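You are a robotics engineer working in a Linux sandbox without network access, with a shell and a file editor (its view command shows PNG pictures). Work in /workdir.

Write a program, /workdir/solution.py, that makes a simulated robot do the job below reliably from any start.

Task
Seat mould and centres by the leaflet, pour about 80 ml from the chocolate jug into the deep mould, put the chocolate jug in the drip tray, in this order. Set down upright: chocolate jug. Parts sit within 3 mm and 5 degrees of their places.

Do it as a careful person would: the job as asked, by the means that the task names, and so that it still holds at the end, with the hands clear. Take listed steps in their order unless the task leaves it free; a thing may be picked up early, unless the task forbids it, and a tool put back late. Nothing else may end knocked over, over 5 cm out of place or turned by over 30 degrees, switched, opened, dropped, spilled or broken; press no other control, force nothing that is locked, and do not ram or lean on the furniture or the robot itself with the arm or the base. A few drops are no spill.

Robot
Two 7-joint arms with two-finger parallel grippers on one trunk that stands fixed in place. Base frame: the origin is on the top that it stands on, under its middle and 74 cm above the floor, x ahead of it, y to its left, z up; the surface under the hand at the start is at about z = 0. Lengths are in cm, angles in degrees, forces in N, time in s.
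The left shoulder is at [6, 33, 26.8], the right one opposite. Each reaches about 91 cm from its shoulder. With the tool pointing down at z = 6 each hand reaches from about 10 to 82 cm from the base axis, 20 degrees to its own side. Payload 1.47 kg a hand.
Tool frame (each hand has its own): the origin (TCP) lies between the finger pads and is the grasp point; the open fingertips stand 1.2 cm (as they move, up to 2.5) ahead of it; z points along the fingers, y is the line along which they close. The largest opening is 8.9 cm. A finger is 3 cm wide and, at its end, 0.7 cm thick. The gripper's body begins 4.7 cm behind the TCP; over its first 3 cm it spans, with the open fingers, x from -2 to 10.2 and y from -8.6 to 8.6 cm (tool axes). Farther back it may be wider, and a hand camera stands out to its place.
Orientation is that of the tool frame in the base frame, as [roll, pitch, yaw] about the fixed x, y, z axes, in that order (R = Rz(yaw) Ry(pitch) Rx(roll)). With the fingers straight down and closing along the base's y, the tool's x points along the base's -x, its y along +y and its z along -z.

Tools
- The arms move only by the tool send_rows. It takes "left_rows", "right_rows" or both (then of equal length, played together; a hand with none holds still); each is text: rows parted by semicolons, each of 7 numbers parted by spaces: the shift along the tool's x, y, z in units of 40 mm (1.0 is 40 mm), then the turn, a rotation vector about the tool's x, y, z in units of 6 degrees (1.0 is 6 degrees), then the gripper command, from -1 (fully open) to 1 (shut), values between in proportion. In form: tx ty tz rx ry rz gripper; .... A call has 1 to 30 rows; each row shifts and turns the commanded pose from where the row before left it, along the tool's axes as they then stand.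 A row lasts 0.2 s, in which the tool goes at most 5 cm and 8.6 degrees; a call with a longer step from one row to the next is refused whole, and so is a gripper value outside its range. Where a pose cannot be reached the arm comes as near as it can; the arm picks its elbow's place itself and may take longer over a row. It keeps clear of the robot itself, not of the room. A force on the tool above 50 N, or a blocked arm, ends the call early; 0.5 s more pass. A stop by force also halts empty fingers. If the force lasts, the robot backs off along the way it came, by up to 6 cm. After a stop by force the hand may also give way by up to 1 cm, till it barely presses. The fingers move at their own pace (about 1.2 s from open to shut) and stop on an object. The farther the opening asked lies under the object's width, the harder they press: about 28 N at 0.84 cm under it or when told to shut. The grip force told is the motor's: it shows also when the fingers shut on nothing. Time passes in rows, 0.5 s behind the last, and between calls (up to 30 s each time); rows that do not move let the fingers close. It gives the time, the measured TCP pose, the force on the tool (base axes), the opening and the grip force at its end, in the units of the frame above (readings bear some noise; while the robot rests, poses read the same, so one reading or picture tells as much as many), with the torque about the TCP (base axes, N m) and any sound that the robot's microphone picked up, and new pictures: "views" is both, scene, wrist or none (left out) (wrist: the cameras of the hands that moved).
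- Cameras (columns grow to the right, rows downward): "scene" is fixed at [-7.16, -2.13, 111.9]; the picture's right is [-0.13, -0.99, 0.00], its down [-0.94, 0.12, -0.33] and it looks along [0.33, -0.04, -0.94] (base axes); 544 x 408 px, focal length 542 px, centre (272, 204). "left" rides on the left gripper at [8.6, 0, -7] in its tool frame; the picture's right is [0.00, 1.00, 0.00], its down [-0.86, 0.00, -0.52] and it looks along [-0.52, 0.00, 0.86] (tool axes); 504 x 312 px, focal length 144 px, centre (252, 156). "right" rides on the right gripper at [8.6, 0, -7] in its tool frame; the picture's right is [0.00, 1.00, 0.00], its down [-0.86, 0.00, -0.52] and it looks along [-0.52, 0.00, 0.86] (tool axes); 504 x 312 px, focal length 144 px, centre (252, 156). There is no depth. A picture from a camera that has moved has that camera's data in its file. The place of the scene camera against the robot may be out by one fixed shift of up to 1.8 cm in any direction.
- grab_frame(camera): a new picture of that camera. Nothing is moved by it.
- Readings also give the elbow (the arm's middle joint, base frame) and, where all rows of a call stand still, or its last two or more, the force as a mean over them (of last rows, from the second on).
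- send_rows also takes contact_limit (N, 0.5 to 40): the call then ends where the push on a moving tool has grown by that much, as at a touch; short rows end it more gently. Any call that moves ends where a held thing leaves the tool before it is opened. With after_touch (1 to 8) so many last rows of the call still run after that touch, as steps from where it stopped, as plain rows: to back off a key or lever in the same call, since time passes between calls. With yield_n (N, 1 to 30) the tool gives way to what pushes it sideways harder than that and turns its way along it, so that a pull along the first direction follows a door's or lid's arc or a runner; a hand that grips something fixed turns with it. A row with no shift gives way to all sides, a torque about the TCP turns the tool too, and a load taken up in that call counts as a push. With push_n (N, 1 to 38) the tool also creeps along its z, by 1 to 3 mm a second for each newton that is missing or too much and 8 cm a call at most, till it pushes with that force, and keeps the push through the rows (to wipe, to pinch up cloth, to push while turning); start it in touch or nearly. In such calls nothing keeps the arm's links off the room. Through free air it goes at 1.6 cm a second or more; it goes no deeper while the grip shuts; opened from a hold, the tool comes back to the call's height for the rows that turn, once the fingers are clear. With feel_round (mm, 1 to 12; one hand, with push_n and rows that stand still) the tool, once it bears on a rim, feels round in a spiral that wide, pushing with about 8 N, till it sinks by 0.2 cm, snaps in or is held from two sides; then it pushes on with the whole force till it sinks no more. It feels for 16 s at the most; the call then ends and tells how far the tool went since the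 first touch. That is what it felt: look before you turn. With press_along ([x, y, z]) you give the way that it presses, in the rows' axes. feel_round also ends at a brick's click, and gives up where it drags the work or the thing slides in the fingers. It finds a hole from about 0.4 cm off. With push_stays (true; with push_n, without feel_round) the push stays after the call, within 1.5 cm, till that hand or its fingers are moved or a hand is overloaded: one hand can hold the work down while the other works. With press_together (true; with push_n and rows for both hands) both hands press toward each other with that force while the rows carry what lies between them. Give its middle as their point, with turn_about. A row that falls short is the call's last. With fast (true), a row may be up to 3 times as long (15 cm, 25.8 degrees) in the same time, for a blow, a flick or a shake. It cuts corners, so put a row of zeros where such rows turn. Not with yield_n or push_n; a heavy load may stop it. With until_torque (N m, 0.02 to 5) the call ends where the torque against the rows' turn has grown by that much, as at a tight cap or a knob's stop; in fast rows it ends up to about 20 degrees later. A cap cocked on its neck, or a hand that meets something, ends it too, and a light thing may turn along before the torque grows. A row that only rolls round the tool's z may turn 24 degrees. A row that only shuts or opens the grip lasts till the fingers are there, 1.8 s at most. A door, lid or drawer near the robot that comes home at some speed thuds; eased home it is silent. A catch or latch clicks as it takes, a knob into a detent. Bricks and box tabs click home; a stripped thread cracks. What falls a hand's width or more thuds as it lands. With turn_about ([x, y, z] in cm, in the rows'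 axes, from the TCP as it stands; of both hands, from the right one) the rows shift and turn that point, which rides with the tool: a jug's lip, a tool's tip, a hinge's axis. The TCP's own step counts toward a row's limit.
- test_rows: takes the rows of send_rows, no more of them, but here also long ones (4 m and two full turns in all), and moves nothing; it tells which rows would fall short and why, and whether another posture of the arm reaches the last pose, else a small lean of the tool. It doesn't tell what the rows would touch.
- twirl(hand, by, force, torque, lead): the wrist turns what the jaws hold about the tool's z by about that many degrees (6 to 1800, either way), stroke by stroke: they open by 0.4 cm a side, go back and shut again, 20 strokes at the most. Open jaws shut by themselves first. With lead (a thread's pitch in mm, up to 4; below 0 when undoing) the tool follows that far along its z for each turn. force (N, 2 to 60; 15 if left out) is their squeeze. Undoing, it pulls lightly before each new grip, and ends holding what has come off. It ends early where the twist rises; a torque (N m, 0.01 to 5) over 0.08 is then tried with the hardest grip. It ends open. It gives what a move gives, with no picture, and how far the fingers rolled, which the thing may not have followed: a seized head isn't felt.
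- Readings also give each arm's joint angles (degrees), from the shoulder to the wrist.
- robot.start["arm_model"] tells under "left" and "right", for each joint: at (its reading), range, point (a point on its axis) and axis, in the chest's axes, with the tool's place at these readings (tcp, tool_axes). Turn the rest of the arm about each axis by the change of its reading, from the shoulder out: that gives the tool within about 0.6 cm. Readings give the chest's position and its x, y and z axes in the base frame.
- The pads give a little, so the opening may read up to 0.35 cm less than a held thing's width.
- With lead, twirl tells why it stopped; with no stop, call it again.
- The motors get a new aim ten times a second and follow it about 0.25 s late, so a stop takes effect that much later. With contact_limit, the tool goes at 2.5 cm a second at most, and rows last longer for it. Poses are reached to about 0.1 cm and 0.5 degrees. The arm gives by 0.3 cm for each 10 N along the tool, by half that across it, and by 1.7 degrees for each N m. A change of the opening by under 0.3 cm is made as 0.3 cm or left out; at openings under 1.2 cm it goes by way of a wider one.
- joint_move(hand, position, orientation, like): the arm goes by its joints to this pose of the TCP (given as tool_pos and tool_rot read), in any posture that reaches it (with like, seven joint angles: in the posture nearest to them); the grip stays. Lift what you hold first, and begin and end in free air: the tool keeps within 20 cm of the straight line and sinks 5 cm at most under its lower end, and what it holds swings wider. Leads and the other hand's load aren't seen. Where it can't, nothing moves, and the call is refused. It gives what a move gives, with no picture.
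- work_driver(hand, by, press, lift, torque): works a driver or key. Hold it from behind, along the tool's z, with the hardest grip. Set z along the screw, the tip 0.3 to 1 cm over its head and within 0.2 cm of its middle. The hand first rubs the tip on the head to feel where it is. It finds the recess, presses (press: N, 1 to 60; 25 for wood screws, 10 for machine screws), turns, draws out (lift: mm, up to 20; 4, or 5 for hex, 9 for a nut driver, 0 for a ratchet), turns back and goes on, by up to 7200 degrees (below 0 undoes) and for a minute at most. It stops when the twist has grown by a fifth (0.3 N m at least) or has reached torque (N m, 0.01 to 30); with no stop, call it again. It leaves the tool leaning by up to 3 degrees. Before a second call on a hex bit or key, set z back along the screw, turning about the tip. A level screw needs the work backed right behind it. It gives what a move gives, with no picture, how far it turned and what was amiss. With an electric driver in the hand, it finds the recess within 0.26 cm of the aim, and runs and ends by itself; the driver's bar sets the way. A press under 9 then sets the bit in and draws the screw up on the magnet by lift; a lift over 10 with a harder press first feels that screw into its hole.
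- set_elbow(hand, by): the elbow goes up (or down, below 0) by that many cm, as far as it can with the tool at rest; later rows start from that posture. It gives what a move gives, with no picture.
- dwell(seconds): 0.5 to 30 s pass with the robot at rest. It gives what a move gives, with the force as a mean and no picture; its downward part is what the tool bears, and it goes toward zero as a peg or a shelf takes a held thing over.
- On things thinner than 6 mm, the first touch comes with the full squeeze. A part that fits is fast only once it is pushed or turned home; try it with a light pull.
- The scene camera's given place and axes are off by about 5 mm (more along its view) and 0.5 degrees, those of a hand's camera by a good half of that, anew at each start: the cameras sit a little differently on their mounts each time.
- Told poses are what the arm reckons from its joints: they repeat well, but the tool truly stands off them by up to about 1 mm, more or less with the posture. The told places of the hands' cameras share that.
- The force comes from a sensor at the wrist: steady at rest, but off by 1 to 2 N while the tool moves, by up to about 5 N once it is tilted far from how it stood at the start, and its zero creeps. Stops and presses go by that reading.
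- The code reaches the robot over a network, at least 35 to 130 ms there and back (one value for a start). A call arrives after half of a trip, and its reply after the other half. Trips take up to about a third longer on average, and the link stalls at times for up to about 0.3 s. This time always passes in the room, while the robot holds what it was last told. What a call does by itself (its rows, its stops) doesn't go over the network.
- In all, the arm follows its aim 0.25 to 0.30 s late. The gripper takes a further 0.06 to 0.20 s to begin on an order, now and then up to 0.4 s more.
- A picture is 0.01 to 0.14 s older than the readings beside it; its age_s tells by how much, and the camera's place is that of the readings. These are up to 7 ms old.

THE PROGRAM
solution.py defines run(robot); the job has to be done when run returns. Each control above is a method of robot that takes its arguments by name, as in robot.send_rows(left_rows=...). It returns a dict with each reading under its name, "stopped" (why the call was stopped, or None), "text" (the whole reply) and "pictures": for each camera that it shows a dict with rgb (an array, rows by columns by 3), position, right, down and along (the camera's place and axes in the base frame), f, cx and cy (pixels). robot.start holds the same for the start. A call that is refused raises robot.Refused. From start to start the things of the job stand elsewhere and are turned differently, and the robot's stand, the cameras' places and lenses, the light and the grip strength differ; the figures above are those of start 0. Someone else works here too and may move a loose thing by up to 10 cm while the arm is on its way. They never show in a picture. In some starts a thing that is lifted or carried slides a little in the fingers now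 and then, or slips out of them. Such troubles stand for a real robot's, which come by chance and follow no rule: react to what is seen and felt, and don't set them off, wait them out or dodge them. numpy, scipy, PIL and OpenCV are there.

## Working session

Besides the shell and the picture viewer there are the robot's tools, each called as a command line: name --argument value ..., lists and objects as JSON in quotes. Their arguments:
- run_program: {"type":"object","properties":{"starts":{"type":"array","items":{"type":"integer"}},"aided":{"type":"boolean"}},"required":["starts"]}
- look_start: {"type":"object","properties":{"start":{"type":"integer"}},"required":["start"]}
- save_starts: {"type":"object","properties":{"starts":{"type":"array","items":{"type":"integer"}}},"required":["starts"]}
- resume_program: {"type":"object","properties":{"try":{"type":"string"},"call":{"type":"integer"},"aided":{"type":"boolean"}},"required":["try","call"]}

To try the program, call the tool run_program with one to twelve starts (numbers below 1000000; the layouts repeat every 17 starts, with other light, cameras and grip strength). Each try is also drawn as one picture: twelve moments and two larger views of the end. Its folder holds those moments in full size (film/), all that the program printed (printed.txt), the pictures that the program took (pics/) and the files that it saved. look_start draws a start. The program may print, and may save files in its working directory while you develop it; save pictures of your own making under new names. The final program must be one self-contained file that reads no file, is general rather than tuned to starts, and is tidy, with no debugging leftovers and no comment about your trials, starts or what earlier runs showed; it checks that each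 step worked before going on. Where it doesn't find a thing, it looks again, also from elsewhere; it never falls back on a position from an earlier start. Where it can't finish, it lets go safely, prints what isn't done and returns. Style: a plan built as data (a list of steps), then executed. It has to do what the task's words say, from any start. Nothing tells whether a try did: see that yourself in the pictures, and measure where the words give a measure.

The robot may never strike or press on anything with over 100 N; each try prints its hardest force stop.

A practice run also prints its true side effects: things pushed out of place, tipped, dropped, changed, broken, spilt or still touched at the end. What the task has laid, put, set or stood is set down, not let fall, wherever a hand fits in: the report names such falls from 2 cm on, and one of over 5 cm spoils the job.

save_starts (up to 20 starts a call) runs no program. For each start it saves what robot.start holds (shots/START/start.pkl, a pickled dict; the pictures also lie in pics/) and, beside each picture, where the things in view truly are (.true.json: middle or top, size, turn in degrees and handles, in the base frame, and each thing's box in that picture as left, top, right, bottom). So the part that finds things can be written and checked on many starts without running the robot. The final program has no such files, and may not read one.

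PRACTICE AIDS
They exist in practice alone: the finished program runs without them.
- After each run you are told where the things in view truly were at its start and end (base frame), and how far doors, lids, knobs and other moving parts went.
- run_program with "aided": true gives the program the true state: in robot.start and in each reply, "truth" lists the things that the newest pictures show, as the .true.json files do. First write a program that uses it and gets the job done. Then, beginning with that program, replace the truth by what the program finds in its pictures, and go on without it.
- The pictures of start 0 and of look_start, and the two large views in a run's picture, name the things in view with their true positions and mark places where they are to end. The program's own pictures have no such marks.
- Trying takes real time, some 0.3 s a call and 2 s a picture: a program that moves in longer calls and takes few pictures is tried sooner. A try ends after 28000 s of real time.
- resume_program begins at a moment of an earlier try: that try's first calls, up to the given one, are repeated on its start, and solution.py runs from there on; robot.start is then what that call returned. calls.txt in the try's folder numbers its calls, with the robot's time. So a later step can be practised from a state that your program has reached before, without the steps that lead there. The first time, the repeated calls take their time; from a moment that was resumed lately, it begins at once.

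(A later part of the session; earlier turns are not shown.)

```bash
cd /workdir && cat src/40_arms.py
```

```text
# ---------------------------------------------------------------- the arms

TRAVEL_ROOM, WIDE_BERTH = 1.0, 3.5  # the least gap round a moving hand, and the gap that an empty one tries to keep
LINK_ROOM = 0.8
SHOULDER_BULGE, PARKED_RADIUS = 8.7, 6.4
HOVER = 4.0
SHOULDER_UP = -np.eye(7)[1]
MOST_EFFORT, MOST_USES = 3.0, 4
STEADY, GENTLE, SLOW, CREEP = (2.0, 6.0), (1.0, 4.0), (0.45, 1.2), (0.18, 1.0)  # cm and degrees a row


def as_path(poses):
    """Poses as the lines (x, y, z, heading, pitch) of an array."""
    path = np.array([[*pose.pos, pose.heading, pose.pitch] for pose in poses])
    path[:, 3] = np.unwrap(path[:, 3], period=360)
    return path


def paced(path, pace):
    """The poses along a path in equal steps of at most pace = (cm, degrees), without its start."""
    steps = np.diff(path, axis=0)
    marks = np.cumsum([0, *np.maximum(length(steps[:, :3]) / pace[0], length(steps[:, 3:]) / pace[1]) + 1e-6])
    stops = np.linspace(0, marks[-1], int(marks[-1]) + 2)[1:]
    lines = np.stack([np.interp(stops, marks, column) for column in path.T], 1)
    return [Pose(line[:3], *line[3:]) for line in lines]


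def frames_of(poses):
    return [pose.frame for pose in poses]


def detours(start, goal):
    """Lists of poses by which to go from one pose to another: directly, then up, across and down."""
    yield [start, goal]
    top = max(start.pos[2], goal.pos[2])
    for height in [top] + [height for height in (11, 15, 23, 37) if height > top + 1]:
        raised = [replace(pose, pos=at_height(pose.pos, height)) for pose in (start, goal) if height > pose.pos[2] + 0.5]
        if raised:
            yield [start, *raised, goal]


class Arm:
    """One arm with its hand and camera."""

    def __init__(self, rig, hand):
        self.rig, self.hand = rig, hand
        self.model = Kinematics(rig.robot.start, hand)
        self.camera = Camera()
        self.asked = FULL_OPENING
        self.held, self.hold, self.origin, self.width = None, None, None, 0.0
        self.home = Pose(self.model.shoulder * Y + (48, 0, 37), 0.0, 10.0)
        postures = self.model.postures(self.home.frame)
        self.home_posture = postures[self.model.strain(postures).argmin()]
        links = self.model.links(self.home_posture[None])[0]
        housing = self.model.shoulder - SHOULDER_BULGE * self.model.side * Y
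        column = self.model.shoulder * (1, 1, 0) + grid([0.0, 1.2], [-1.2, 1.2], range(4, 27, 4))
        self.parked = np.vstack([links, np.linspace(housing, links[0], 7)[:-1], column,
                                 (housing + self.model.shoulder) / 2,
                                 self.home.frame.out(grid([0], [-5, 5], [-3, -10]))])

    # What the arm knows

    def reading(self, name):
        return self.rig.readings[f"{self.hand}_{name}"]

    @property
    def frame(self):
        rot = Rotation.from_euler("xyz", self.reading("tool_rot"), degrees=True).as_matrix()
        return Frame(np.array(self.reading("tool_pos")), rot)

    @property
    def pose(self):
        return Pose.of(self.frame)

    @property
    def posture(self):
        return np.array(self.reading("joint angles"))

    @property
    def has_jug(self):
        return self.held is not None and self.held.name == "jug"

    def azimuth(self, point):
        return bearing(point - self.model.shoulder)

    def twist(self, pose):
        return wrap(pose.heading - self.azimuth(pose.pos))

    def unhandiness(self, point):
        return abs(apart(point, self.model.shoulder) - 45) / 25 + 0.4 * (self is not self.rig.active)

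    # What it could do

    def gaps(self, points, touching=()):
        """How far points are from everything but the load and what may be touched, with the other arm at its home."""
        between = length(points[..., None, :] - self.rig.other(self).parked).min(-1) - PARKED_RADIUS
        return np.minimum(self.rig.gaps(points, (self.held, *touching)), between)

    def rooms(self, frames, opening=None, touching=()):
        """The gap round the hand at each frame: as it is, with what it holds, or else empty at that opening."""
        spheres, inland = hand_spheres(self.asked if opening is None else opening), np.inf
        if self.held and opening is None:
            load = self.hold.out(np.concatenate([part.skin(0.8) for part in self.held.parts]))
            spheres = np.concatenate([spheres, np.pad(load, ((0, 0), (0, 1)))])
            inland = self.rig.inland(np.array([frame.out(self.hold.pos) for frame in frames])) - 2
        points = np.array([frame.out(spheres[:, :3]) for frame in frames])
        return np.minimum((self.gaps(points, touching) - spheres[:, 3]).min(1), inland)

    def room(self, frames, opening=None, touching=()):
        return self.rooms(frames, opening, touching).min()

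    @property
    def berth(self):
        return TRAVEL_ROOM if self.held else WIDE_BERTH

    def clears(self, frames, berth):
        """Whether a way keeps a gap round the hand, as far as its ends allow."""
        rooms, places = self.rooms(frames), np.array([frame.pos for frame in frames])
        allowed = [rooms[end] - 0.1 + 0.2 * length(places - places[end]) for end in (0, -1)]
        return all(rooms >= np.min(allowed, 0).clip(max=berth))

    def link_room(self, postures):
        """The least gap round the arm in each of some postures."""
        return self.gaps(self.model.links(postures)).min(-1) - LINK_RADIUS

    def links_clear(self, postures):
        """Whether the arm keeps its distance through some postures, as far as the first allows."""
        rooms = self.link_room(postures)
        return rooms.min() > min(LINK_ROOM, rooms[0] - 0.1)

    def easiest(self, pose, near=None):
        """The easiest posture for a pose that keeps the arm clear, and its effort: infinite if there is none."""
        postures = self.model.postures(pose.frame)
        efforts = self.model.strain(postures)
        postures, efforts = postures[efforts < MOST_EFFORT], efforts[efforts < MOST_EFFORT]
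        if not len(postures):
            return None, np.inf
        room = self.link_room(postures)
        efforts = np.where(room > LINK_ROOM + 0.3, efforts + ramp(room, 4.0, LINK_ROOM), np.inf)
        best = (efforts + (0 if near is None else (abs(postures - near).max(1) / 200) ** 2)).argmin()
        return postures[best], efforts[best]

    def effort(self, *poses):
        """How awkward the worst of some poses is for this arm."""
        worst = 0.0
        for pose in poses:
            worst = max(worst, self.easiest(pose)[1]) if worst < np.inf else worst
        return worst

    def toil(self, pose, opening, touching=(), least=0.03):
        """How awkward and how tight it is to come down on a pose with the empty hand; infinite if it cannot be done."""
        room = self.room(frames_of([pose.raised(by) for by in (0, 1.5, HOVER)]), opening, touching)
        return self.effort(pose, pose.raised(HOVER)) + 1.5 * ramp(room, 0.9, 0) if room > least else np.inf

    def can_follow(self, poses, posture):
        """Whether rows from a posture through some poses keep the joints off their ends and the arm off everything."""
        postures = np.vstack([posture, self.model.track(posture, frames_of(poses))])
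        return (self.model.slack(postures[1:]).min() > 4 and abs(np.diff(postures, axis=0)).max() < 17
                and self.model.strain(postures[1:]).max() < MOST_EFFORT + 2 and self.links_clear(postures))

    def posture_for(self, pose, then=(), near=None):
        """An easy posture for a pose from which rows can go on through some more; None if there is none."""
        poses = [pose, *paced(as_path([pose, *then]), STEADY)]
        for hint, back in itertools.product([None] if near is None else [near, None], (poses[:1], poses[::-1])):
            posture, effort = self.easiest(back[0], hint)
            if effort < np.inf:
                posture = self.model.track(posture, frames_of(back))[-1]
                if self.can_follow(poses, posture):
                    return posture
        return None

    def can_swing(self, a, b, widest, berth):
        """Whether, between two postures, the arm and the hand keep clear and a jug stays level."""
        postures = np.linspace(a, b, int(abs(a - b).max() / 2) + 3)
        frames = self.model.tools(postures)
        if self.has_jug and max((frame @ self.hold).tilt for frame in frames) > 20:
            return False
        return (self.stray(a, b) < widest and self.model.slack(b).min() > 4 and self.links_clear(postures)
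                and self.clears(frames, berth))

    def stray(self, a, b):
        """How far the tool leaves its straight way between two postures; sinking under it counts fourfold."""
        places = self.model.chain(np.linspace(a, b, 21))[0][:, 7]
        return max(length(places - np.linspace(places[0], places[-1], 21)).max(),
                   4 * (places[[0, -1], 2].min() - places[:, 2].min()))

    # Moving in rows

    def rows(self, poses):
        frames = [self.frame] + frames_of(poses)
        steps = [a.inverse() @ b for a, b in zip(frames, frames[1:])]
        return [[*step.pos / 4, *Rotation.from_matrix(step.rot).as_rotvec(degrees=True) / 6] for step in steps]

    def send(self, rows, **options):
        grip = 1 - 2 * self.asked / FULL_OPENING
        text = "; ".join(" ".join(f"{value:.5f}" for value in (*row, grip)) for row in rows)
        return self.rig.call("send_rows", **{f"{self.hand}_rows": text}, **options)["stopped"]

    def play(self, poses, **options):
        """Goes through poses, one a row, and returns why it stopped early, if it did."""
        levelling = np.array(self.rows([self.pose])[0])
        if length(levelling) > 0.5:
            count = int(length(levelling)) + 1
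            self.send([levelling / count] * count)
        for first in range(0, len(poses), 29):
            stopped = self.send(self.rows(poses[first:first + 29]) + [[0] * 6], **options)
            if stopped:
                return stopped
        return None

    def confirm(self, goal, stopped=None):
        if stopped:
            raise Setback(f"the {self.hand} arm was stopped: {stopped}")
        if length(self.frame.pos - goal.pos) > 1.0:
            raise Blocked(f"the {self.hand} arm fell short of {np.round(goal.pos)}")

    def follow(self, path, pace):
        poses = paced(path, pace)
        self.confirm(poses[-1], self.play(poses))

    def escort(self, path):
        """Follows a path with the jug in short, guarded stretches and looks after each whether it has slid."""
        poses = paced(path, GENTLE)
        for first in range(0, len(poses), 4):
            stretch = poses[first:first + 4]
            self.confirm(stretch[-1], self.play(stretch, contact_limit=5.0))
            self.check_jug()

    def line(self, goal, pace=STEADY):
        self.follow(as_path([self.pose, goal]), pace)

    def rise(self, by, pace=STEADY):
        self.line(self.pose.raised(by), pace)

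    def feel(self, goal, limit, creep=1.8):
        """Goes down to a pose, the last stretch very slowly, until it meets that force; returns whether it did."""
        start = self.pose
        brink = goal.raised(np.clip(start.pos[2] - goal.pos[2], 0, creep))
        poses = paced(as_path([start, brink]), SLOW) + paced(as_path([brink, goal]), CREEP)
        if self.play(poses, contact_limit=limit):
            return True
        self.confirm(goal)
        return False

    def settle(self, goal):
        """Makes up for what the arm has missed a pose by."""
        for _ in range(3):
            if apart(self.frame.pos, goal.pos) > 0.04:
                self.line(goal, CREEP)

    def sweep(self, start, goal, bulge=0.0):
        """A path between two poses that bulges to its left by so much, with the hand turning evenly on the arm."""
        shares = np.linspace(0, 1, 25)[:, None]
        left = unit(np.cross(Z, goal.pos - start.pos))
        points = start.pos + shares * (goal.pos - start.pos) + bulge * np.sin(np.pi * shares) * left
        heading = np.unwrap([self.azimuth(point) for point in points], period=360)
        heading += np.linspace(self.twist(start), self.twist(goal), 25)
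        return np.column_stack([points, heading, np.linspace(start.pitch, goal.pitch, 25)])

    def row_way(self, goal, then=(), ceiling=np.inf):
        """The legs of the lowest clear way in rows to a pose, from which they can go on; None if there is none."""
        start = self.pose
        bulges = [bulge for bulge in (0, 5, -5, 10, -10, 16, -16, 24, -24) if abs(bulge) <= apart(start.pos, goal.pos)]
        ways = [stops for stops in detours(start, goal) if max(stop.pos[2] for stop in stops) < ceiling]
        onward = paced(as_path([goal, *then]), STEADY)
        for stops, bulge, late in itertools.product(ways, bulges, range(1 + (abs(goal.pitch - start.pitch) > 30))):
            if late:
                arrival = next(i for i, stop in enumerate(stops) if i and apart(stop.pos, goal.pos) < 0.01)
                stops = [*stops[:arrival], replace(stops[arrival], pitch=start.pitch), *stops[arrival:]]
            legs = [self.sweep(a, b, bulge) for a, b in zip(stops, stops[1:])]
            poses = paced(np.concatenate(legs), (1.2, 5.0))
            if self.clears(frames_of([start, *poses]), self.berth) and self.can_follow(poses + onward, self.posture):
                return legs
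        return None

    # Moving by the joints

    def swing(self, posture):
        """Goes into a posture; a wide swing is made in halves."""
        if self.stray(self.posture, posture) > 16:
            self.swing((self.posture + posture) / 2)
            return self.swing(posture)
        goal = self.model.tools(posture[None])[0]
        orientation = Rotation.from_matrix(goal.rot).as_euler("xyz", degrees=True)
        reply = self.rig.call("joint_move", hand=self.hand, position=goal.pos.tolist(),
                              orientation=orientation.tolist(), like=posture.tolist())
        self.confirm(goal, reply["stopped"])
        if self.has_jug:
            self.check_jug()

    def routes(self, goal, then):
        """Lists of postures by which the arm might swing to a pose, the lowest and shortest first."""
        start = self.pose
        *halfway, heading, pitch = self.sweep(start, goal)[12]
        ways = list(detours(start, goal))
        ways += [[start, Pose(at_height(halfway, z), heading, pitch), goal] for z in (15, 25, 37)]
        ways += [[*out, *back[1:]] for out in detours(start, self.home) for back in detours(self.home, goal)]
        for stops in ways:
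            postures = [self.posture]
            for stop in stops[1:]:
                postures.append(self.posture_for(stop, then if stop is goal else (), postures[-1]))
                if postures[-1] is None:
                    break
            else:
                yield postures
                if len(postures) == 2:
                    a, b = postures
                    yield from ([a, a + lift, b + lift, b] for lift in np.outer((15, 30), SHOULDER_UP))

    def joint_way(self, goal, then=()):
        """The postures of a clear way by the joints to a pose, for choice without wide swings; None if there is none."""
        limits = (16, self.berth), (40, self.berth), (40, TRAVEL_ROOM)
        for (widest, berth), routes in zip(limits, itertools.tee(self.routes(goal, then), len(limits))):
            for postures in routes:
                rooms = self.rooms(self.model.tools(np.array(postures)))
                if (rooms.min() > min(TRAVEL_ROOM, rooms[0], rooms[-1]) - 0.1
                        and all(self.can_swing(a, b, widest, berth) for a, b in zip(postures, postures[1:]))):
                    return postures[1:]
        return None

    def grow(self, tree, aim, steps):
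        """Adds to a tree of ways some short swings toward a posture; returns the way that gets nearest."""
        way = min(tree, key=lambda way: length(way[-1] - aim))
        for _ in range(steps):
            posture = way[-1] + (aim - way[-1]) * 15 / max(abs(aim - way[-1]).max(), 15)
            if not (length(aim - way[-1]) > 0.1 and self.room(self.model.tools(posture[None])) > TRAVEL_ROOM
                    and self.can_swing(way[-1], posture, 16, TRAVEL_ROOM)):
                break
            way = [*way, posture]
            tree.append(way)
        return way

    def winding_way(self, goal, then=()):
        """The postures of a way out of or into a tight place, searched for at random from both ends; or None."""
        end, random = self.posture_for(goal, then), np.random.default_rng(0)
        if end is None:
            return None
        trees = [[self.posture]], [[end]]
        for first in [0, 1] * 200:
            aim = random.dirichlet([0.5] * 3) @ [self.posture, end, self.home_posture] + random.normal(0, 20, 7)
            one = self.grow(trees[first], aim, 2)
            other = self.grow(trees[1 - first], one[-1], 20)
            if length(one[-1] - other[-1]) <= 0.1:
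                return self.shortened((one + other[-2::-1])[::-1 if first else 1])
        return None

    def shortened(self, postures):
        """The postures after the first that a way cannot do without."""
        skip = next(i for i in range(len(postures) - 1, 0, -1)
                    if i == 1 or self.can_swing(postures[0], postures[i], 16, self.berth))
        return [postures[skip], *(self.shortened(postures[skip:]) if skip < len(postures) - 1 else ())]

    # Getting somewhere

    def travel(self, goal, then=(), pace=STEADY):
        """Goes to a pose in free air: with a load for choice in rows, which keep it level, else by the joints."""
        follow = self.escort if self.has_jug else lambda leg: self.follow(leg, pace)
        means = [(self.joint_way, self.swing), (self.row_way, follow)]
        for plan, move in [*means[::-1 if self.held else 1], (self.winding_way, self.swing)]:
            way = plan(goal, then)
            if way:
                with suppress(Blocked):
                    for part in way:
                        move(part)
                    return
        raise Blocked(f"the {self.hand} arm finds no clear way to {np.round(goal.pos)}")

    def go(self, goal, then=(), pace=STEADY):
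        self.rig.give_way_to(self)
        self.travel(goal, then, pace)

    def withdraw(self):
        """Rises until the hand and its load are in free air."""
        rooms = self.rooms([self.pose.raised(by).frame for by in range(14)])
        height = np.argmax(rooms > min(self.berth + 0.2, rooms.max() - 0.05))
        if height:
            self.rise(height, GENTLE)

    def go_home(self):
        if length(self.frame.pos - self.home.pos) > 1:
            self.travel(self.home)

    # The hand and its camera

    def grip(self, opening):
        if opening != self.asked:
            self.asked = opening
            self.send([[0] * 6])

    def squeeze(self):
        """The grip force; a small one is read several times."""
        forces = [self.reading("grasp_force")]
        while np.mean(forces) < 1.0 - 0.2 * len(forces) and len(forces) < 4:
            self.rig.dwell(0.5)
            forces.append(self.reading("grasp_force"))
        return np.mean(forces)

    def is_gripping(self):
        return self.reading("opening") > max(self.width - 0.6, 1.2) and self.squeeze() > 0.18

    def take(self, thing):
        """Notes that a thing rides with the hand, as it now stands to it."""
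        if thing is not self.held:
            self.origin, self.width = thing.frame, self.reading("opening")
        self.held, self.hold = thing, self.frame.inverse() @ thing.frame

    def sight_jug(self):
        """Measures where the jug in the hand is."""
        found = slid_jug(self.look().past_fingers(), self.held.frame)
        if found.support < LEAST_SUPPORT["jug"]:
            raise Setback("the jug does not sit in the hand as it should")
        return found.frame

    def measure_jug(self):
        self.held.frame = self.sight_jug()
        self.take(self.held)

    def check_jug(self):
        """Looks whether the jug has slid; if it seems so, once more with the arm at rest."""
        for _ in range(2):
            if length(self.sight_jug().pos - self.held.frame.pos) < 0.22:
                return
            self.rig.dwell(1.0)
        self.measure_jug()
        raise Setback("the jug has slid in the hand")

    def let_go(self, opening):
        self.held = None
        self.grip(opening)

    def look(self):
        picture = self.rig.call("grab_frame", camera=self.hand)["pictures"][self.hand]
        return View(picture, self.camera, self.frame, self.reading("opening"))


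class Rig:
    """The robot, its latest readings and the things round it."""

    def __init__(self, robot):
        self.robot, self.readings = robot, dict(robot.start)
        self.arms = [Arm(self, "left"), Arm(self, "right")]
        self.active, self.chosen, self.last_choice = None, Counter(), None
        self.table, self.things = None, []
        self.fixtures = [Thing("trunk", ORIGIN, TRUNK)]
        self.fixtures += [Thing("arm base", Frame.level(at_height(arm.model.shoulder, 0), 0), ARM_BASE)
                          for arm in self.arms]

    def call(self, control, **arguments):
        try:
            reply = getattr(self.robot, control)(**arguments)
        except self.robot.Refused as refusal:
            raise Blocked(f"{control} was refused: {refusal}") from None
        self.readings.update(reply)
        for arm in self.arms:
            if arm.held:
                arm.held.frame = arm.frame @ arm.hold
        return reply

    def dwell(self, seconds):
        self.call("dwell", seconds=seconds)

    def gaps(self, points, touching=()):
        """How far points are from the table, the fixtures and all things but those that may be touched."""
        gaps = np.full(points.shape[:-1], np.inf) if TABLE in touching else points[..., 2]
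        low, high = points.reshape(-1, 3).min(0), points.reshape(-1, 3).max(0)
        for thing in self.things + self.fixtures:
            near = length(thing.frame.pos - np.clip(thing.frame.pos, low, high)) < thing.radius + 10
            if near and thing not in touching:
                gaps = np.minimum(gaps, thing.distance(points))
        return gaps

    def inland(self, points):
        """How far points are inside the table's edge."""
        return -flat_distance(self.table.parts, self.table.frame.into(points))

    def other(self, arm):
        return self.arms[arm is self.arms[0]]

    def give_way_to(self, arm):
        """Sends the other arm home before this one works."""
        self.other(arm).go_home()
        self.active = arm

    def observe(self, point, distance, heading=None, pitch=10.0, arms=None):
        """Looks at a point from about that distance, heading and pitch; at pitch 10 straight from above."""
        options = []
        for arm, farther, turned, tipped in itertools.product(arms or self.arms, (0, 6, 14), range(-180, 180, 20),
                                                              (0, -15, 15, 30)):
            facing = turned + (arm.azimuth(point) if heading is None else heading)
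            pose = pose_with(CAMERA_PLACE + (distance + farther) * SIGHT_LINE, point, facing, pitch + tipped)
            cost = farther / 3 + abs(tipped) / 10 + abs(turned) / (150 if heading is None else 40)
            options.append((cost + arm.unhandiness(point), arm, pose))
        feasible = ((arm, pose) for _, arm, pose in sorted(options, key=lambda option: option[0])
                    if arm.room([pose.frame]) > TRAVEL_ROOM + 0.5 and arm.effort(pose) < 1.6)
        for arm, pose in itertools.islice(feasible, 6):
            with suppress(Blocked):
                arm.go(pose)
                return arm.look()
        raise Blocked(f"no hand can look at {np.round(point)}")

    def choose(self, options):
        """The cheapest of some (cost, arm, pose, ...); one that was chosen before counts as dearer each time."""
        def key(option):
            _, arm, pose = option[:3]
            return arm.hand, *np.round([*pose.pos / 2, pose.heading % 360 / 30, pose.pitch / 10])

        options = [option for option in options if option[0] < np.inf and self.chosen[key(option)] < MOST_USES]
        if not options:
            return None
        best = min(options, key=lambda option: option[0] + 0.6 * self.chosen[key(option)])
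        self.last_choice = key(best)
        self.chosen[self.last_choice] += 1
        return best[1:]

    def rule_out_last_choice(self):
        self.chosen[self.last_choice] = MOST_USES
```

```bash
cd /workdir && cat src/50_bench.py src/55_handling.py src/60_mould.py
```

```text
# ---------------------------------------------------------------- what is on the table

OVERLOOKS = ((48, 33, 0, 10), (46, 12, -15, -12), (62, 14, -10, 30))  # x, y, heading and pitch of the left hand
SEATED = Frame.level(CARRIER.high * Z, 0)  # the mould, in the carrier's axes


def seat(cavity):
    """Where the middle of a centre belongs, in the mould's axes."""
    pocket = CAVITIES[cavity]
    return np.array([pocket.x, pocket.y, pocket.low - CENTRE.low])


class Bench(Rig):
    """The robot with all that it has found and done."""

    def __init__(self, robot):
        super().__init__(robot)
        self.recipe, self.views = [], []
        self.seated, self.doubts, self.mould_in_doubt = {}, Counter(), False
        self.first_fill = None

    def __getitem__(self, name):
        return next(thing for thing in self.things if thing.name == name)

    @property
    def centres(self):
        return [thing for thing in self.things if thing.name in LOOKS]

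    def screens(self, thing):
        """The things that may hide part of a thing."""
        return [other for other in self.things if other is not thing and other.name in ("mould", "jug", *LOOKS)
                and other.distance(thing.frame.pos) < thing.radius + 5]

    def floor(self, points):
        """The height of what a centre would stand on."""
        heights = np.zeros(points.shape[:-1])
        for name, part in (("board", BOARD), ("carrier", CARRIER), ("mould", replace(MOULD, high=CAVITY.high))):
            frame = self[name].frame
            heights = np.where(flat_distance([part], frame.into(points)) < 0, frame.pos[2] + part.high, heights)
        in_cavity = flat_distance(CAVITIES.values(), self["mould"].frame.into(points)) < 0
        return heights - in_cavity * (CAVITY.high - CAVITY.low)

    def free_places(self, near, clearance, but=None):
        """Places on the bare table with so much room round them, the nearest first."""
        points = grid(range(12, 80, 3), range(-60, 61, 3), [0.0])
        points = points[np.minimum(self.inland(points) - 2, self.gaps(points + 0.5 * Z, (TABLE, but))) > clearance]
        return points[length(points - at_height(near, 0)).argsort()]

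    # Looking for things

    def overview(self):
        views = []
        for arm in self.arms:
            for x, y, heading, pitch in OVERLOOKS:
                side = arm.model.side
                with suppress(Blocked):
                    arm.go(Pose(np.array([x, side * y, arm.home.pos[2]]), side * heading, pitch))
                    views.append(arm.look())
        return views

    def lookouts(self, distance, near):
        """Views of one part of the table after another."""
        points = grid(range(14, 100, 22), range(-55, 56, 22), [0.0])
        points = points[self.table.distance(points) < 1]
        for point in points[length(points - near).argsort()]:
            with suppress(Blocked):
                yield self.observe(point, distance)

    def find(self, name, views):
        """Where on the table a thing is; while some views do not show it, more are taken from elsewhere."""
        views, lookouts = list(views), self.lookouts(42, self.table.frame.pos)
        while True:
            chart = Chart(views[-8:])
            frame = spot(name, chart, self.table.distance(chart.points) < 0.01)
            if frame:
                return frame
            views.append(next(lookouts, None))
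            if views[-1] is None:
                raise Setback(f"the {name} is nowhere to be seen")

    def measure(self, thing, views, ways=LEVEL, reaches=(6, 3, 2)):
        """Corrects a thing's frame from some views and returns whether they bear it out."""
        squashed = thing.name == "mould" and any(arm.held is thing for arm in self.arms)
        shape = SHAPES["held mould" if squashed else thing.name]
        found = best_of(fit(shape, thing.frame, views, ways, some, self.screens(thing)) for some in (reaches, (3, 2)))
        if found.support < LEAST_SUPPORT[thing.name] or found.count < 30:
            return False
        thing.frame = found.frame
        return True

    def check_place(self, name, view, ways=LEVEL, leeway=0.6, reaches=(6, 3, 2)):
        """Measures a thing again, which has to be about where it was."""
        thing = self[name]
        before = thing.frame
        if not self.measure(thing, [view], ways, reaches) or apart(thing.frame.pos, before.pos) > leeway:
            thing.frame = before
            raise Setback(f"the {name} is not where it was")

    def locate(self, name, distance=22.0):
        """Looks at a thing from above, wherever it has got to, measures it and returns the view."""
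        thing = self[name]
        for farther in (0, 0, 12, None, 0):
            if farther is None:
                self.move(thing, self.find(name, self.overview()))
                continue
            aim = at_height(thing.frame.pos, SIGNS[name].height)
            view = self.observe(aim, distance + farther)
            frame = spot(name, Chart.around([view], aim, 28, 0.4))
            if frame:
                self.move(thing, frame)
                ways = FREE if name == "mould" else LEVEL
                if apart(frame.pos, aim) < 4 and self.measure(thing, [view], ways, (8, 5, 3, 2)):
                    if name == "jug":
                        self.orient_jug(view)
                    return view
        raise Setback(f"the {name} cannot be made out")

    def orient_jug(self, view):
        """Measures the jug anew, on the table or in the tray, with its spout wherever that fits best."""
        jug = self["jug"]
        place = at_height(jug.frame.pos, TRAY_FLOOR * (self["tray"].distance(jug.frame.pos) < 0.5))
        place = fit(SHAPES["jug"], Frame.level(place, jug.frame.yaw), [view], SHIFTS[:2], (4, 2)).frame.pos
        jug.frame = best_of(fit(SHAPES["jug"], Frame.level(place, yaw), [view], LEVEL, (3, 2))
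                            for yaw in range(0, 360, 12)).frame

    @staticmethod
    def move(thing, frame):
        """Notes a rough new place; all but the jug look the same when turned half round."""
        yaw = thing.frame.yaw + wrap(frame.yaw - thing.frame.yaw, 360 if thing.name == "jug" else 180)
        thing.frame = Frame.level(at_height(frame.pos, thing.frame.pos[2]), yaw)

    # Keeping count of the centres

    def notice_centres(self, chart):
        """Adds the centres that a chart newly shows, forgets loose ones that it lacks, and returns its blobs."""
        chart.views = [view.without(self["leaflet"]) for view in chart.views]
        allowed = self.table.distance(chart.points) < 0.01
        for thing in self.things + self.fixtures:
            if thing.name not in (*LOOKS, "board", "carrier", "tray", "mould"):
                allowed &= thing.distance(chart.points + 2 * Z) > (3.0 if thing.name == "jug" else 0.6)
        blobs = list(chart.centres(allowed))
        unseen = chart.points[np.isnan(chart.layer(green, 2.0))]
        for centre in self.centres:
            place = at_height(centre.frame.pos, 0)
            in_view = (length(place - chart.points.mean((0, 1))) < 0.3 * chart.step * len(chart.points)
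                       and length(unseen - place).min(initial=9) > 1.5)
            there = any(kind == centre.name and apart(blob, place) < 2.0 for kind, blob in blobs)
            if in_view and not there and centre not in self.seated.values():
                self.things.remove(centre)
        for kind, blob in blobs:
            if all(apart(blob, centre.frame.pos) > 2.2 + 0.6 * (kind == centre.name) for centre in self.centres):
                self.things.append(Thing(kind, Frame.level(at_height(blob, self.floor(blob) + 1), 0), (CENTRE,)))
        return blobs

    def loose_centre(self, kind):
        """The unseated centre of a kind that is nearest to the mould; if none is known, the table is searched."""
        mould = self["mould"].frame.pos
        lookouts = self.lookouts(26, mould)
        while True:
            loose = [centre for centre in self.centres
                     if centre.name == kind and centre not in self.seated.values() and self.doubts[centre] < 2]
            if loose:
                return min(loose, key=lambda centre: (self.doubts[centre], apart(centre.frame.pos, mould)))
            view = next(lookouts, None)
            if view is None:
                self.doubts.clear()
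                raise Setback(f"no {kind} centre is left to be seen")
            self.notice_centres(Chart.around([view], view.frame.pos, 20, 0.3))

    def refit(self, centre, views):
        """Fits a centre again at the height and in the attitude that it is thought to have."""
        shape = SHAPES["standing centre" if centre.frame.tilt < 3 else "centre"]
        return fit(shape, centre.frame, views, sliding(centre.frame), (4, 2.5, 2), self.screens(centre))

    def study(self, centre):
        """Finds out exactly where and how a centre stands or lies, and returns the views that show it."""
        blobs = []
        with suppress(Blocked):
            view = self.observe(centre.frame.pos, 17)
            blobs = [blob for kind, blob in self.notice_centres(Chart.around([view], centre.frame.pos, 14, 0.25))
                     if kind == centre.name and apart(blob, centre.frame.pos) < 2.0]
        if not blobs:
            self.things = [thing for thing in self.things if thing is not centre]
            raise Setback(f"the {centre.name} centre is not to be seen where it was")
        blob = min(blobs, key=lambda blob: apart(blob, centre.frame.pos))
        centre.frame = Frame.level(at_height(blob, self.floor(blob) + 1), 0)
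        standing = self.refit(centre, [view])
        reach = 0.9 if self["mould"].distance(blob) < 2 else 2.0
        floors = self.floor(standing.frame.pos + reach * toward(np.arange(0, 360, 30)))
        lying = best_of(fit(SHAPES["centre"], frame, [view], ROLLING, (3, 2)) for frame in lying_at(centre.frame.pos))
        if standing.support > max(0.7, lying.support + 0.1) and np.ptp(floors) < 0.1:
            centre.frame = standing.frame
            return [view]

        views = [view]
        for turned in (0, 90):
            along = bearing(lying.frame.rot[:, 2]) + turned
            heading = self.active.azimuth(blob) + wrap(along - self.active.azimuth(blob), 180)
            with suppress(Blocked):
                views.append(self.observe(centre.frame.pos, 16, heading, 45))
        best = best_of(fit(SHAPES["centre"], frame, views, ROUND, (4, 3, 2, 2), self.screens(centre))
                       for frame in (standing.frame, *lying_at(lying.frame.pos)))
        if best.support < 0.55:
            self.doubts[centre] += 1
            raise Setback(f"the {centre.name} centre cannot be made out")
        place, axis = best.frame.pos, best.frame.rot[:, 2] * np.sign(best.frame.rot[2, 2])
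        lean, rest = np.degrees(np.arccos(axis[2])), self.floor(place) + 1
        if abs(place[2] - rest) < 0.4 and lean < 10:
            centre.frame = Frame.level(at_height(place, rest), 0)
            centre.frame = self.refit(centre, views).frame
        elif abs(place[2] - rest) < 0.4 and lean > 78:
            centre.frame = leaning(at_height(place, rest), bearing(axis), 90)
        else:
            centre.frame = leaning(place, bearing(axis), lean)
        return views


def leaning(place, heading, lean):
    return Frame(place, turn(Z, heading) @ turn(Y, lean))


def lying_at(place):
    return [leaning(place, heading, 90) for heading in range(0, 180, 30)]


def survey(bench):
    """Finds the table, a wall by it and everything on it."""
    views = [arm.look() for arm in bench.arms]
    for arm in bench.arms:
        arm.go_home()
    views += bench.overview()
    for camera in (arm.camera for arm in bench.arms):
        camera.table = max((view.table_colour() for view in views if view.camera is camera), key=strength)
    chart = Chart(views)
    bench.table = chart.table()
    bench.fixtures = [thing for thing in bench.fixtures if thing.name != "wall"] + list(chart.walls(bench.table))
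    bench.things = []
    for name in SIGNS:
        bench.things.append(Thing(name, bench.find(name, views), PARTS[name]))
    bench["leaflet"].frame @= SHEET_LEAN
    mould = bench["mould"]
    bench.things.append(Thing("rest", mould.frame, (MOULD_REST,)))
    mould.frame @= Frame.level(MOULD_REST.high * Z, 0)
    bench.notice_centres(Chart(views, step=0.4))
    bench.views = views


def calibrate_camera(bench, arm):
    """Learns how a camera sits on its hand by looking at the carrier from three sides."""
    carrier = bench["carrier"]
    views = [bench.observe(carrier.frame.pos, distance, arm.azimuth(carrier.frame.pos) + twist, pitch, [arm])
             for twist, distance, pitch in ((-90, 25, 10), (0, 21, 25), (90, 25, 10))]
    bench.move(carrier, bench.find("carrier", views))
    found = calibrate(SHAPES["carrier"], carrier.frame, views)
    if found.support < 0.85:
        arm.camera.error = np.zeros(6)
        raise Setback("the carrier's outline is not clear")
    carrier.frame = found.frame
    bench.views += views


def study_leaflet(bench):
    sheet, views = bench["leaflet"].frame, []
    bench.measure(bench["board"], bench.views)
    for aim, distance, turned in (((6, 17, 0), 30, 0), ((8, 21, 0), 24, 20), ((0, 10, 0), 26, -20)):
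        views.append(bench.observe(sheet.out(aim), distance, sheet.yaw + 90 + turned, 55))
        for some in (views[-1:], views):
            with suppress(Setback):
                bench.recipe = read_leaflet(some, sheet)
                return
    bench["leaflet"].frame = bench.find("leaflet", bench.overview()) @ SHEET_LEAN
    raise Setback("the leaflet cannot be read")
# ---------------------------------------------------------------- handling any thing

CARRYING_HEIGHT = 4.2  # of a load's underside: just clear of the centres
JUG_CARRYING_HEIGHT = 2.6  # just clear of the tray, so that the jug goes round the mould
OPENINGS = {"mould": 5.6, "jug": FULL_OPENING, **dict.fromkeys(LOOKS, 3.4)}


def underside(thing, frame):
    return min(frame.out(part.skin(0.4))[:, 2].min() for part in thing.parts)


def holding_at(frame, hold):
    """The pose in which a hand with some hold has its load at a frame."""
    return Pose.of(frame @ hold.inverse())


def aloft(arm, pose):
    """The pose straight above another in which the load is at carrying height."""
    height = JUG_CARRYING_HEIGHT if arm.has_jug else CARRYING_HEIGHT
    return pose.raised(max(height - underside(arm.held, pose.frame @ arm.hold), 1.5))


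def check_grip(arm):
    if not arm.is_gripping():
        raise Setback(f"the {arm.held.name} is not in the {arm.hand} hand")


def lift(arm):
    arm.line(aloft(arm, arm.pose), GENTLE)
    check_grip(arm)


def bring(arm, pose):
    """Takes the load to carrying height above a pose."""
    arm.go(aloft(arm, pose), [pose], STEADY if arm.held.name in LOOKS else GENTLE)
    check_grip(arm)


def lower(arm, pose, force=4.0, leeway=0.8):
    """Lowers the load until it is borne, which has to be at about that pose."""
    light, height = arm.held.name in LOOKS, pose.frame.out(arm.hold.pos)[2]
    touched = arm.feel(pose.raised(-0.03 if light else -0.6), force)
    if arm.has_jug:
        arm.measure_jug()
    if arm.held.frame.pos[2] > height + leeway or not (touched or light):
        raise Setback(f"the {arm.held.name} did not come to rest where it should")


def set_down(arm, pose):
    bring(arm, pose)
    lower(arm, pose, leeway=0.5 if arm.has_jug else 0.8)
    arm.let_go(OPENINGS[arm.held.name])
    arm.withdraw()


def resting_poses(bench, arm, thing, hold, pitch, clearance, twists):
    """A few poses in which a hand could set a thing down on a handy free place, the nearest first."""
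    places = [place for place in bench.free_places(thing.frame.pos, clearance, thing)
              if 32 < apart(place, arm.model.shoulder) < 62]
    poses = (pose_with(hold.pos, place, arm.azimuth(place) + twist, pitch)
             for place, twist in itertools.product(places[:90:3], twists))
    poses = (pose.raised(-underside(thing, pose.frame @ hold)) for pose in poses)
    opening = OPENINGS[thing.name]
    return list(itertools.islice((pose for pose in poses if arm.room([pose.frame], opening, (thing, TABLE)) > TRAVEL_ROOM
                                  and arm.toil(pose, opening, (thing,)) < 2.8), 16))


def handiest(arm, poses):
    """The first of some poses to which the load can be carried without going high."""
    low = (pose for ceiling in (12, 16) for pose in poses if arm.row_way(aloft(arm, pose), [pose], ceiling))
    return next(low, poses[0])


def put_back(bench, arm):
    """Sets the load down where it came from; the jug rather right where it is, or else on a free place near by."""
    thing, poses = arm.held, []
    if arm.has_jug:
        arm.measure_jug()
        below = holding_at(Frame.level(at_height(thing.frame.pos, 0), thing.frame.yaw), arm.hold)
        if arm.room([below.frame], touching=(TABLE,)) > 1.2 and arm.toil(below, FULL_OPENING, (thing,), 0.3) < np.inf:
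            poses.append(below)
        poses += resting_poses(bench, arm, thing, arm.hold, below.pitch, 7.5, (arm.twist(below), 0))
    arm.withdraw()
    set_down(arm, handiest(arm, [*poses, holding_at(arm.origin, arm.hold)]))


def recover(bench):
    """After a setback: puts what is still held back where it came from and frees the hands."""
    for arm in bench.arms:
        thing = arm.held
        for _ in range(3):
            if arm.held and arm.is_gripping():
                with suppress(Setback):
                    put_back(bench, arm)
        if arm.held and arm.is_gripping():
            with suppress(Setback):
                arm.feel(arm.pose.raised(-underside(thing, thing.frame) - 0.3), 3.0)
        with suppress(Setback):
            if arm.held:
                arm.let_go(OPENINGS[thing.name])
                rest = bench.floor(thing.frame.pos) + 1 if thing.name in LOOKS else 0.0
                thing.frame = Frame.level(at_height(thing.frame.pos, rest), thing.frame.yaw)
            arm.withdraw()
# ---------------------------------------------------------------- the mould


def mould_grip(mould, turned, pitch):
    """Astride the two long dividers, just short of the middle, with the fingertips on the cavities' floor."""
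    heading, slant = mould.yaw + turned, np.radians(pitch)
    height = CAVITY.low + 0.55 * np.cos(slant) + FINGER_WIDTH / 2 * np.sin(slant)
    place = mould.out(height * Z - 2.15 * toward(turned))
    return pose_with((0, 0, fingertip(OPENINGS["mould"]) - 0.55), place, heading, pitch)


def mould_seat(bench, turned):
    return bench["carrier"].frame @ SEATED @ Frame.level(np.zeros(3), turned)


def mould_is_seated(bench, view):
    mould = bench["mould"]
    if not bench.measure(bench["carrier"], [view]):
        return False
    off = mould_seat(bench, 0).inverse() @ mould.frame
    if apart(off.pos, (0, 0)) > 0.22 or abs(off.pos[2]) > 0.35 or abs(wrap(off.yaw, 180)) > 2 or off.tilt > 2:
        return False
    mould.frame = Frame.level(at_height(mould.frame.pos, CARRIER.high), mould.frame.yaw)
    return True


def mould_ways(bench):
    mould = bench["mould"]
    touching = (mould, bench["carrier"], bench["rest"], TABLE)
    for arm, turned, pitch in itertools.product(bench.arms, (0, 180), (0, 10, 20)):
        grip = mould_grip(mould.frame, turned, pitch)
        toil = arm.toil(grip, OPENINGS["mould"], touching) + pitch / 12
        for seat_turned in (0, 180) if toil < np.inf else ():
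            goal = mould_grip(mould_seat(bench, seat_turned), turned, pitch)
            twisting = abs(arm.twist(goal) - arm.twist(grip)) / 100
            yield toil + arm.toil(goal, OPENINGS["mould"], touching) + twisting, arm, grip, turned, seat_turned


def measure_hold(bench, arm):
    """Looks how the mould sits in the hand."""
    if not bench.measure(arm.held, [arm.look()], FREE, (14, 8, 5, 3, 2)):
        raise Setback("the mould does not sit in the hand as it should")
    arm.take(arm.held)


def seat_mould(bench):
    mould = bench["mould"]
    if mould_is_seated(bench, bench.locate("mould")):
        return
    bench.locate("carrier", 26)
    way = bench.choose(mould_ways(bench))
    if not way:
        raise Setback("the mould is out of reach")
    arm, grip, turned, seat_turned = way
    arm.grip(OPENINGS["mould"])
    arm.go(grip.raised(HOVER + 1), [grip])
    bench.check_place("mould", arm.look())
    grip = mould_grip(mould.frame, turned, grip.pitch)
    if not arm.feel(grip.raised(-0.5), 3.0, 2.4) or arm.frame.pos[2] > grip.pos[2] + 0.5:
        raise Setback("the fingers did not find the cavities' floor")
    arm.rise(0.22, CREEP)
    arm.grip(0.0)
    arm.take(mould)
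    lift(arm)
    measure_hold(bench, arm)

    seat_frame = mould_seat(bench, seat_turned)
    bring(arm, holding_at(seat_frame, arm.hold))
    measure_hold(bench, arm)
    lower(arm, holding_at(seat_frame, arm.hold), 7.0, 1.1)
    arm.let_go(OPENINGS["mould"])
    arm.rise(HOVER, GENTLE)
    if not mould_is_seated(bench, bench.locate("mould")):
        raise Setback("the mould does not sit squarely on the carrier")
```

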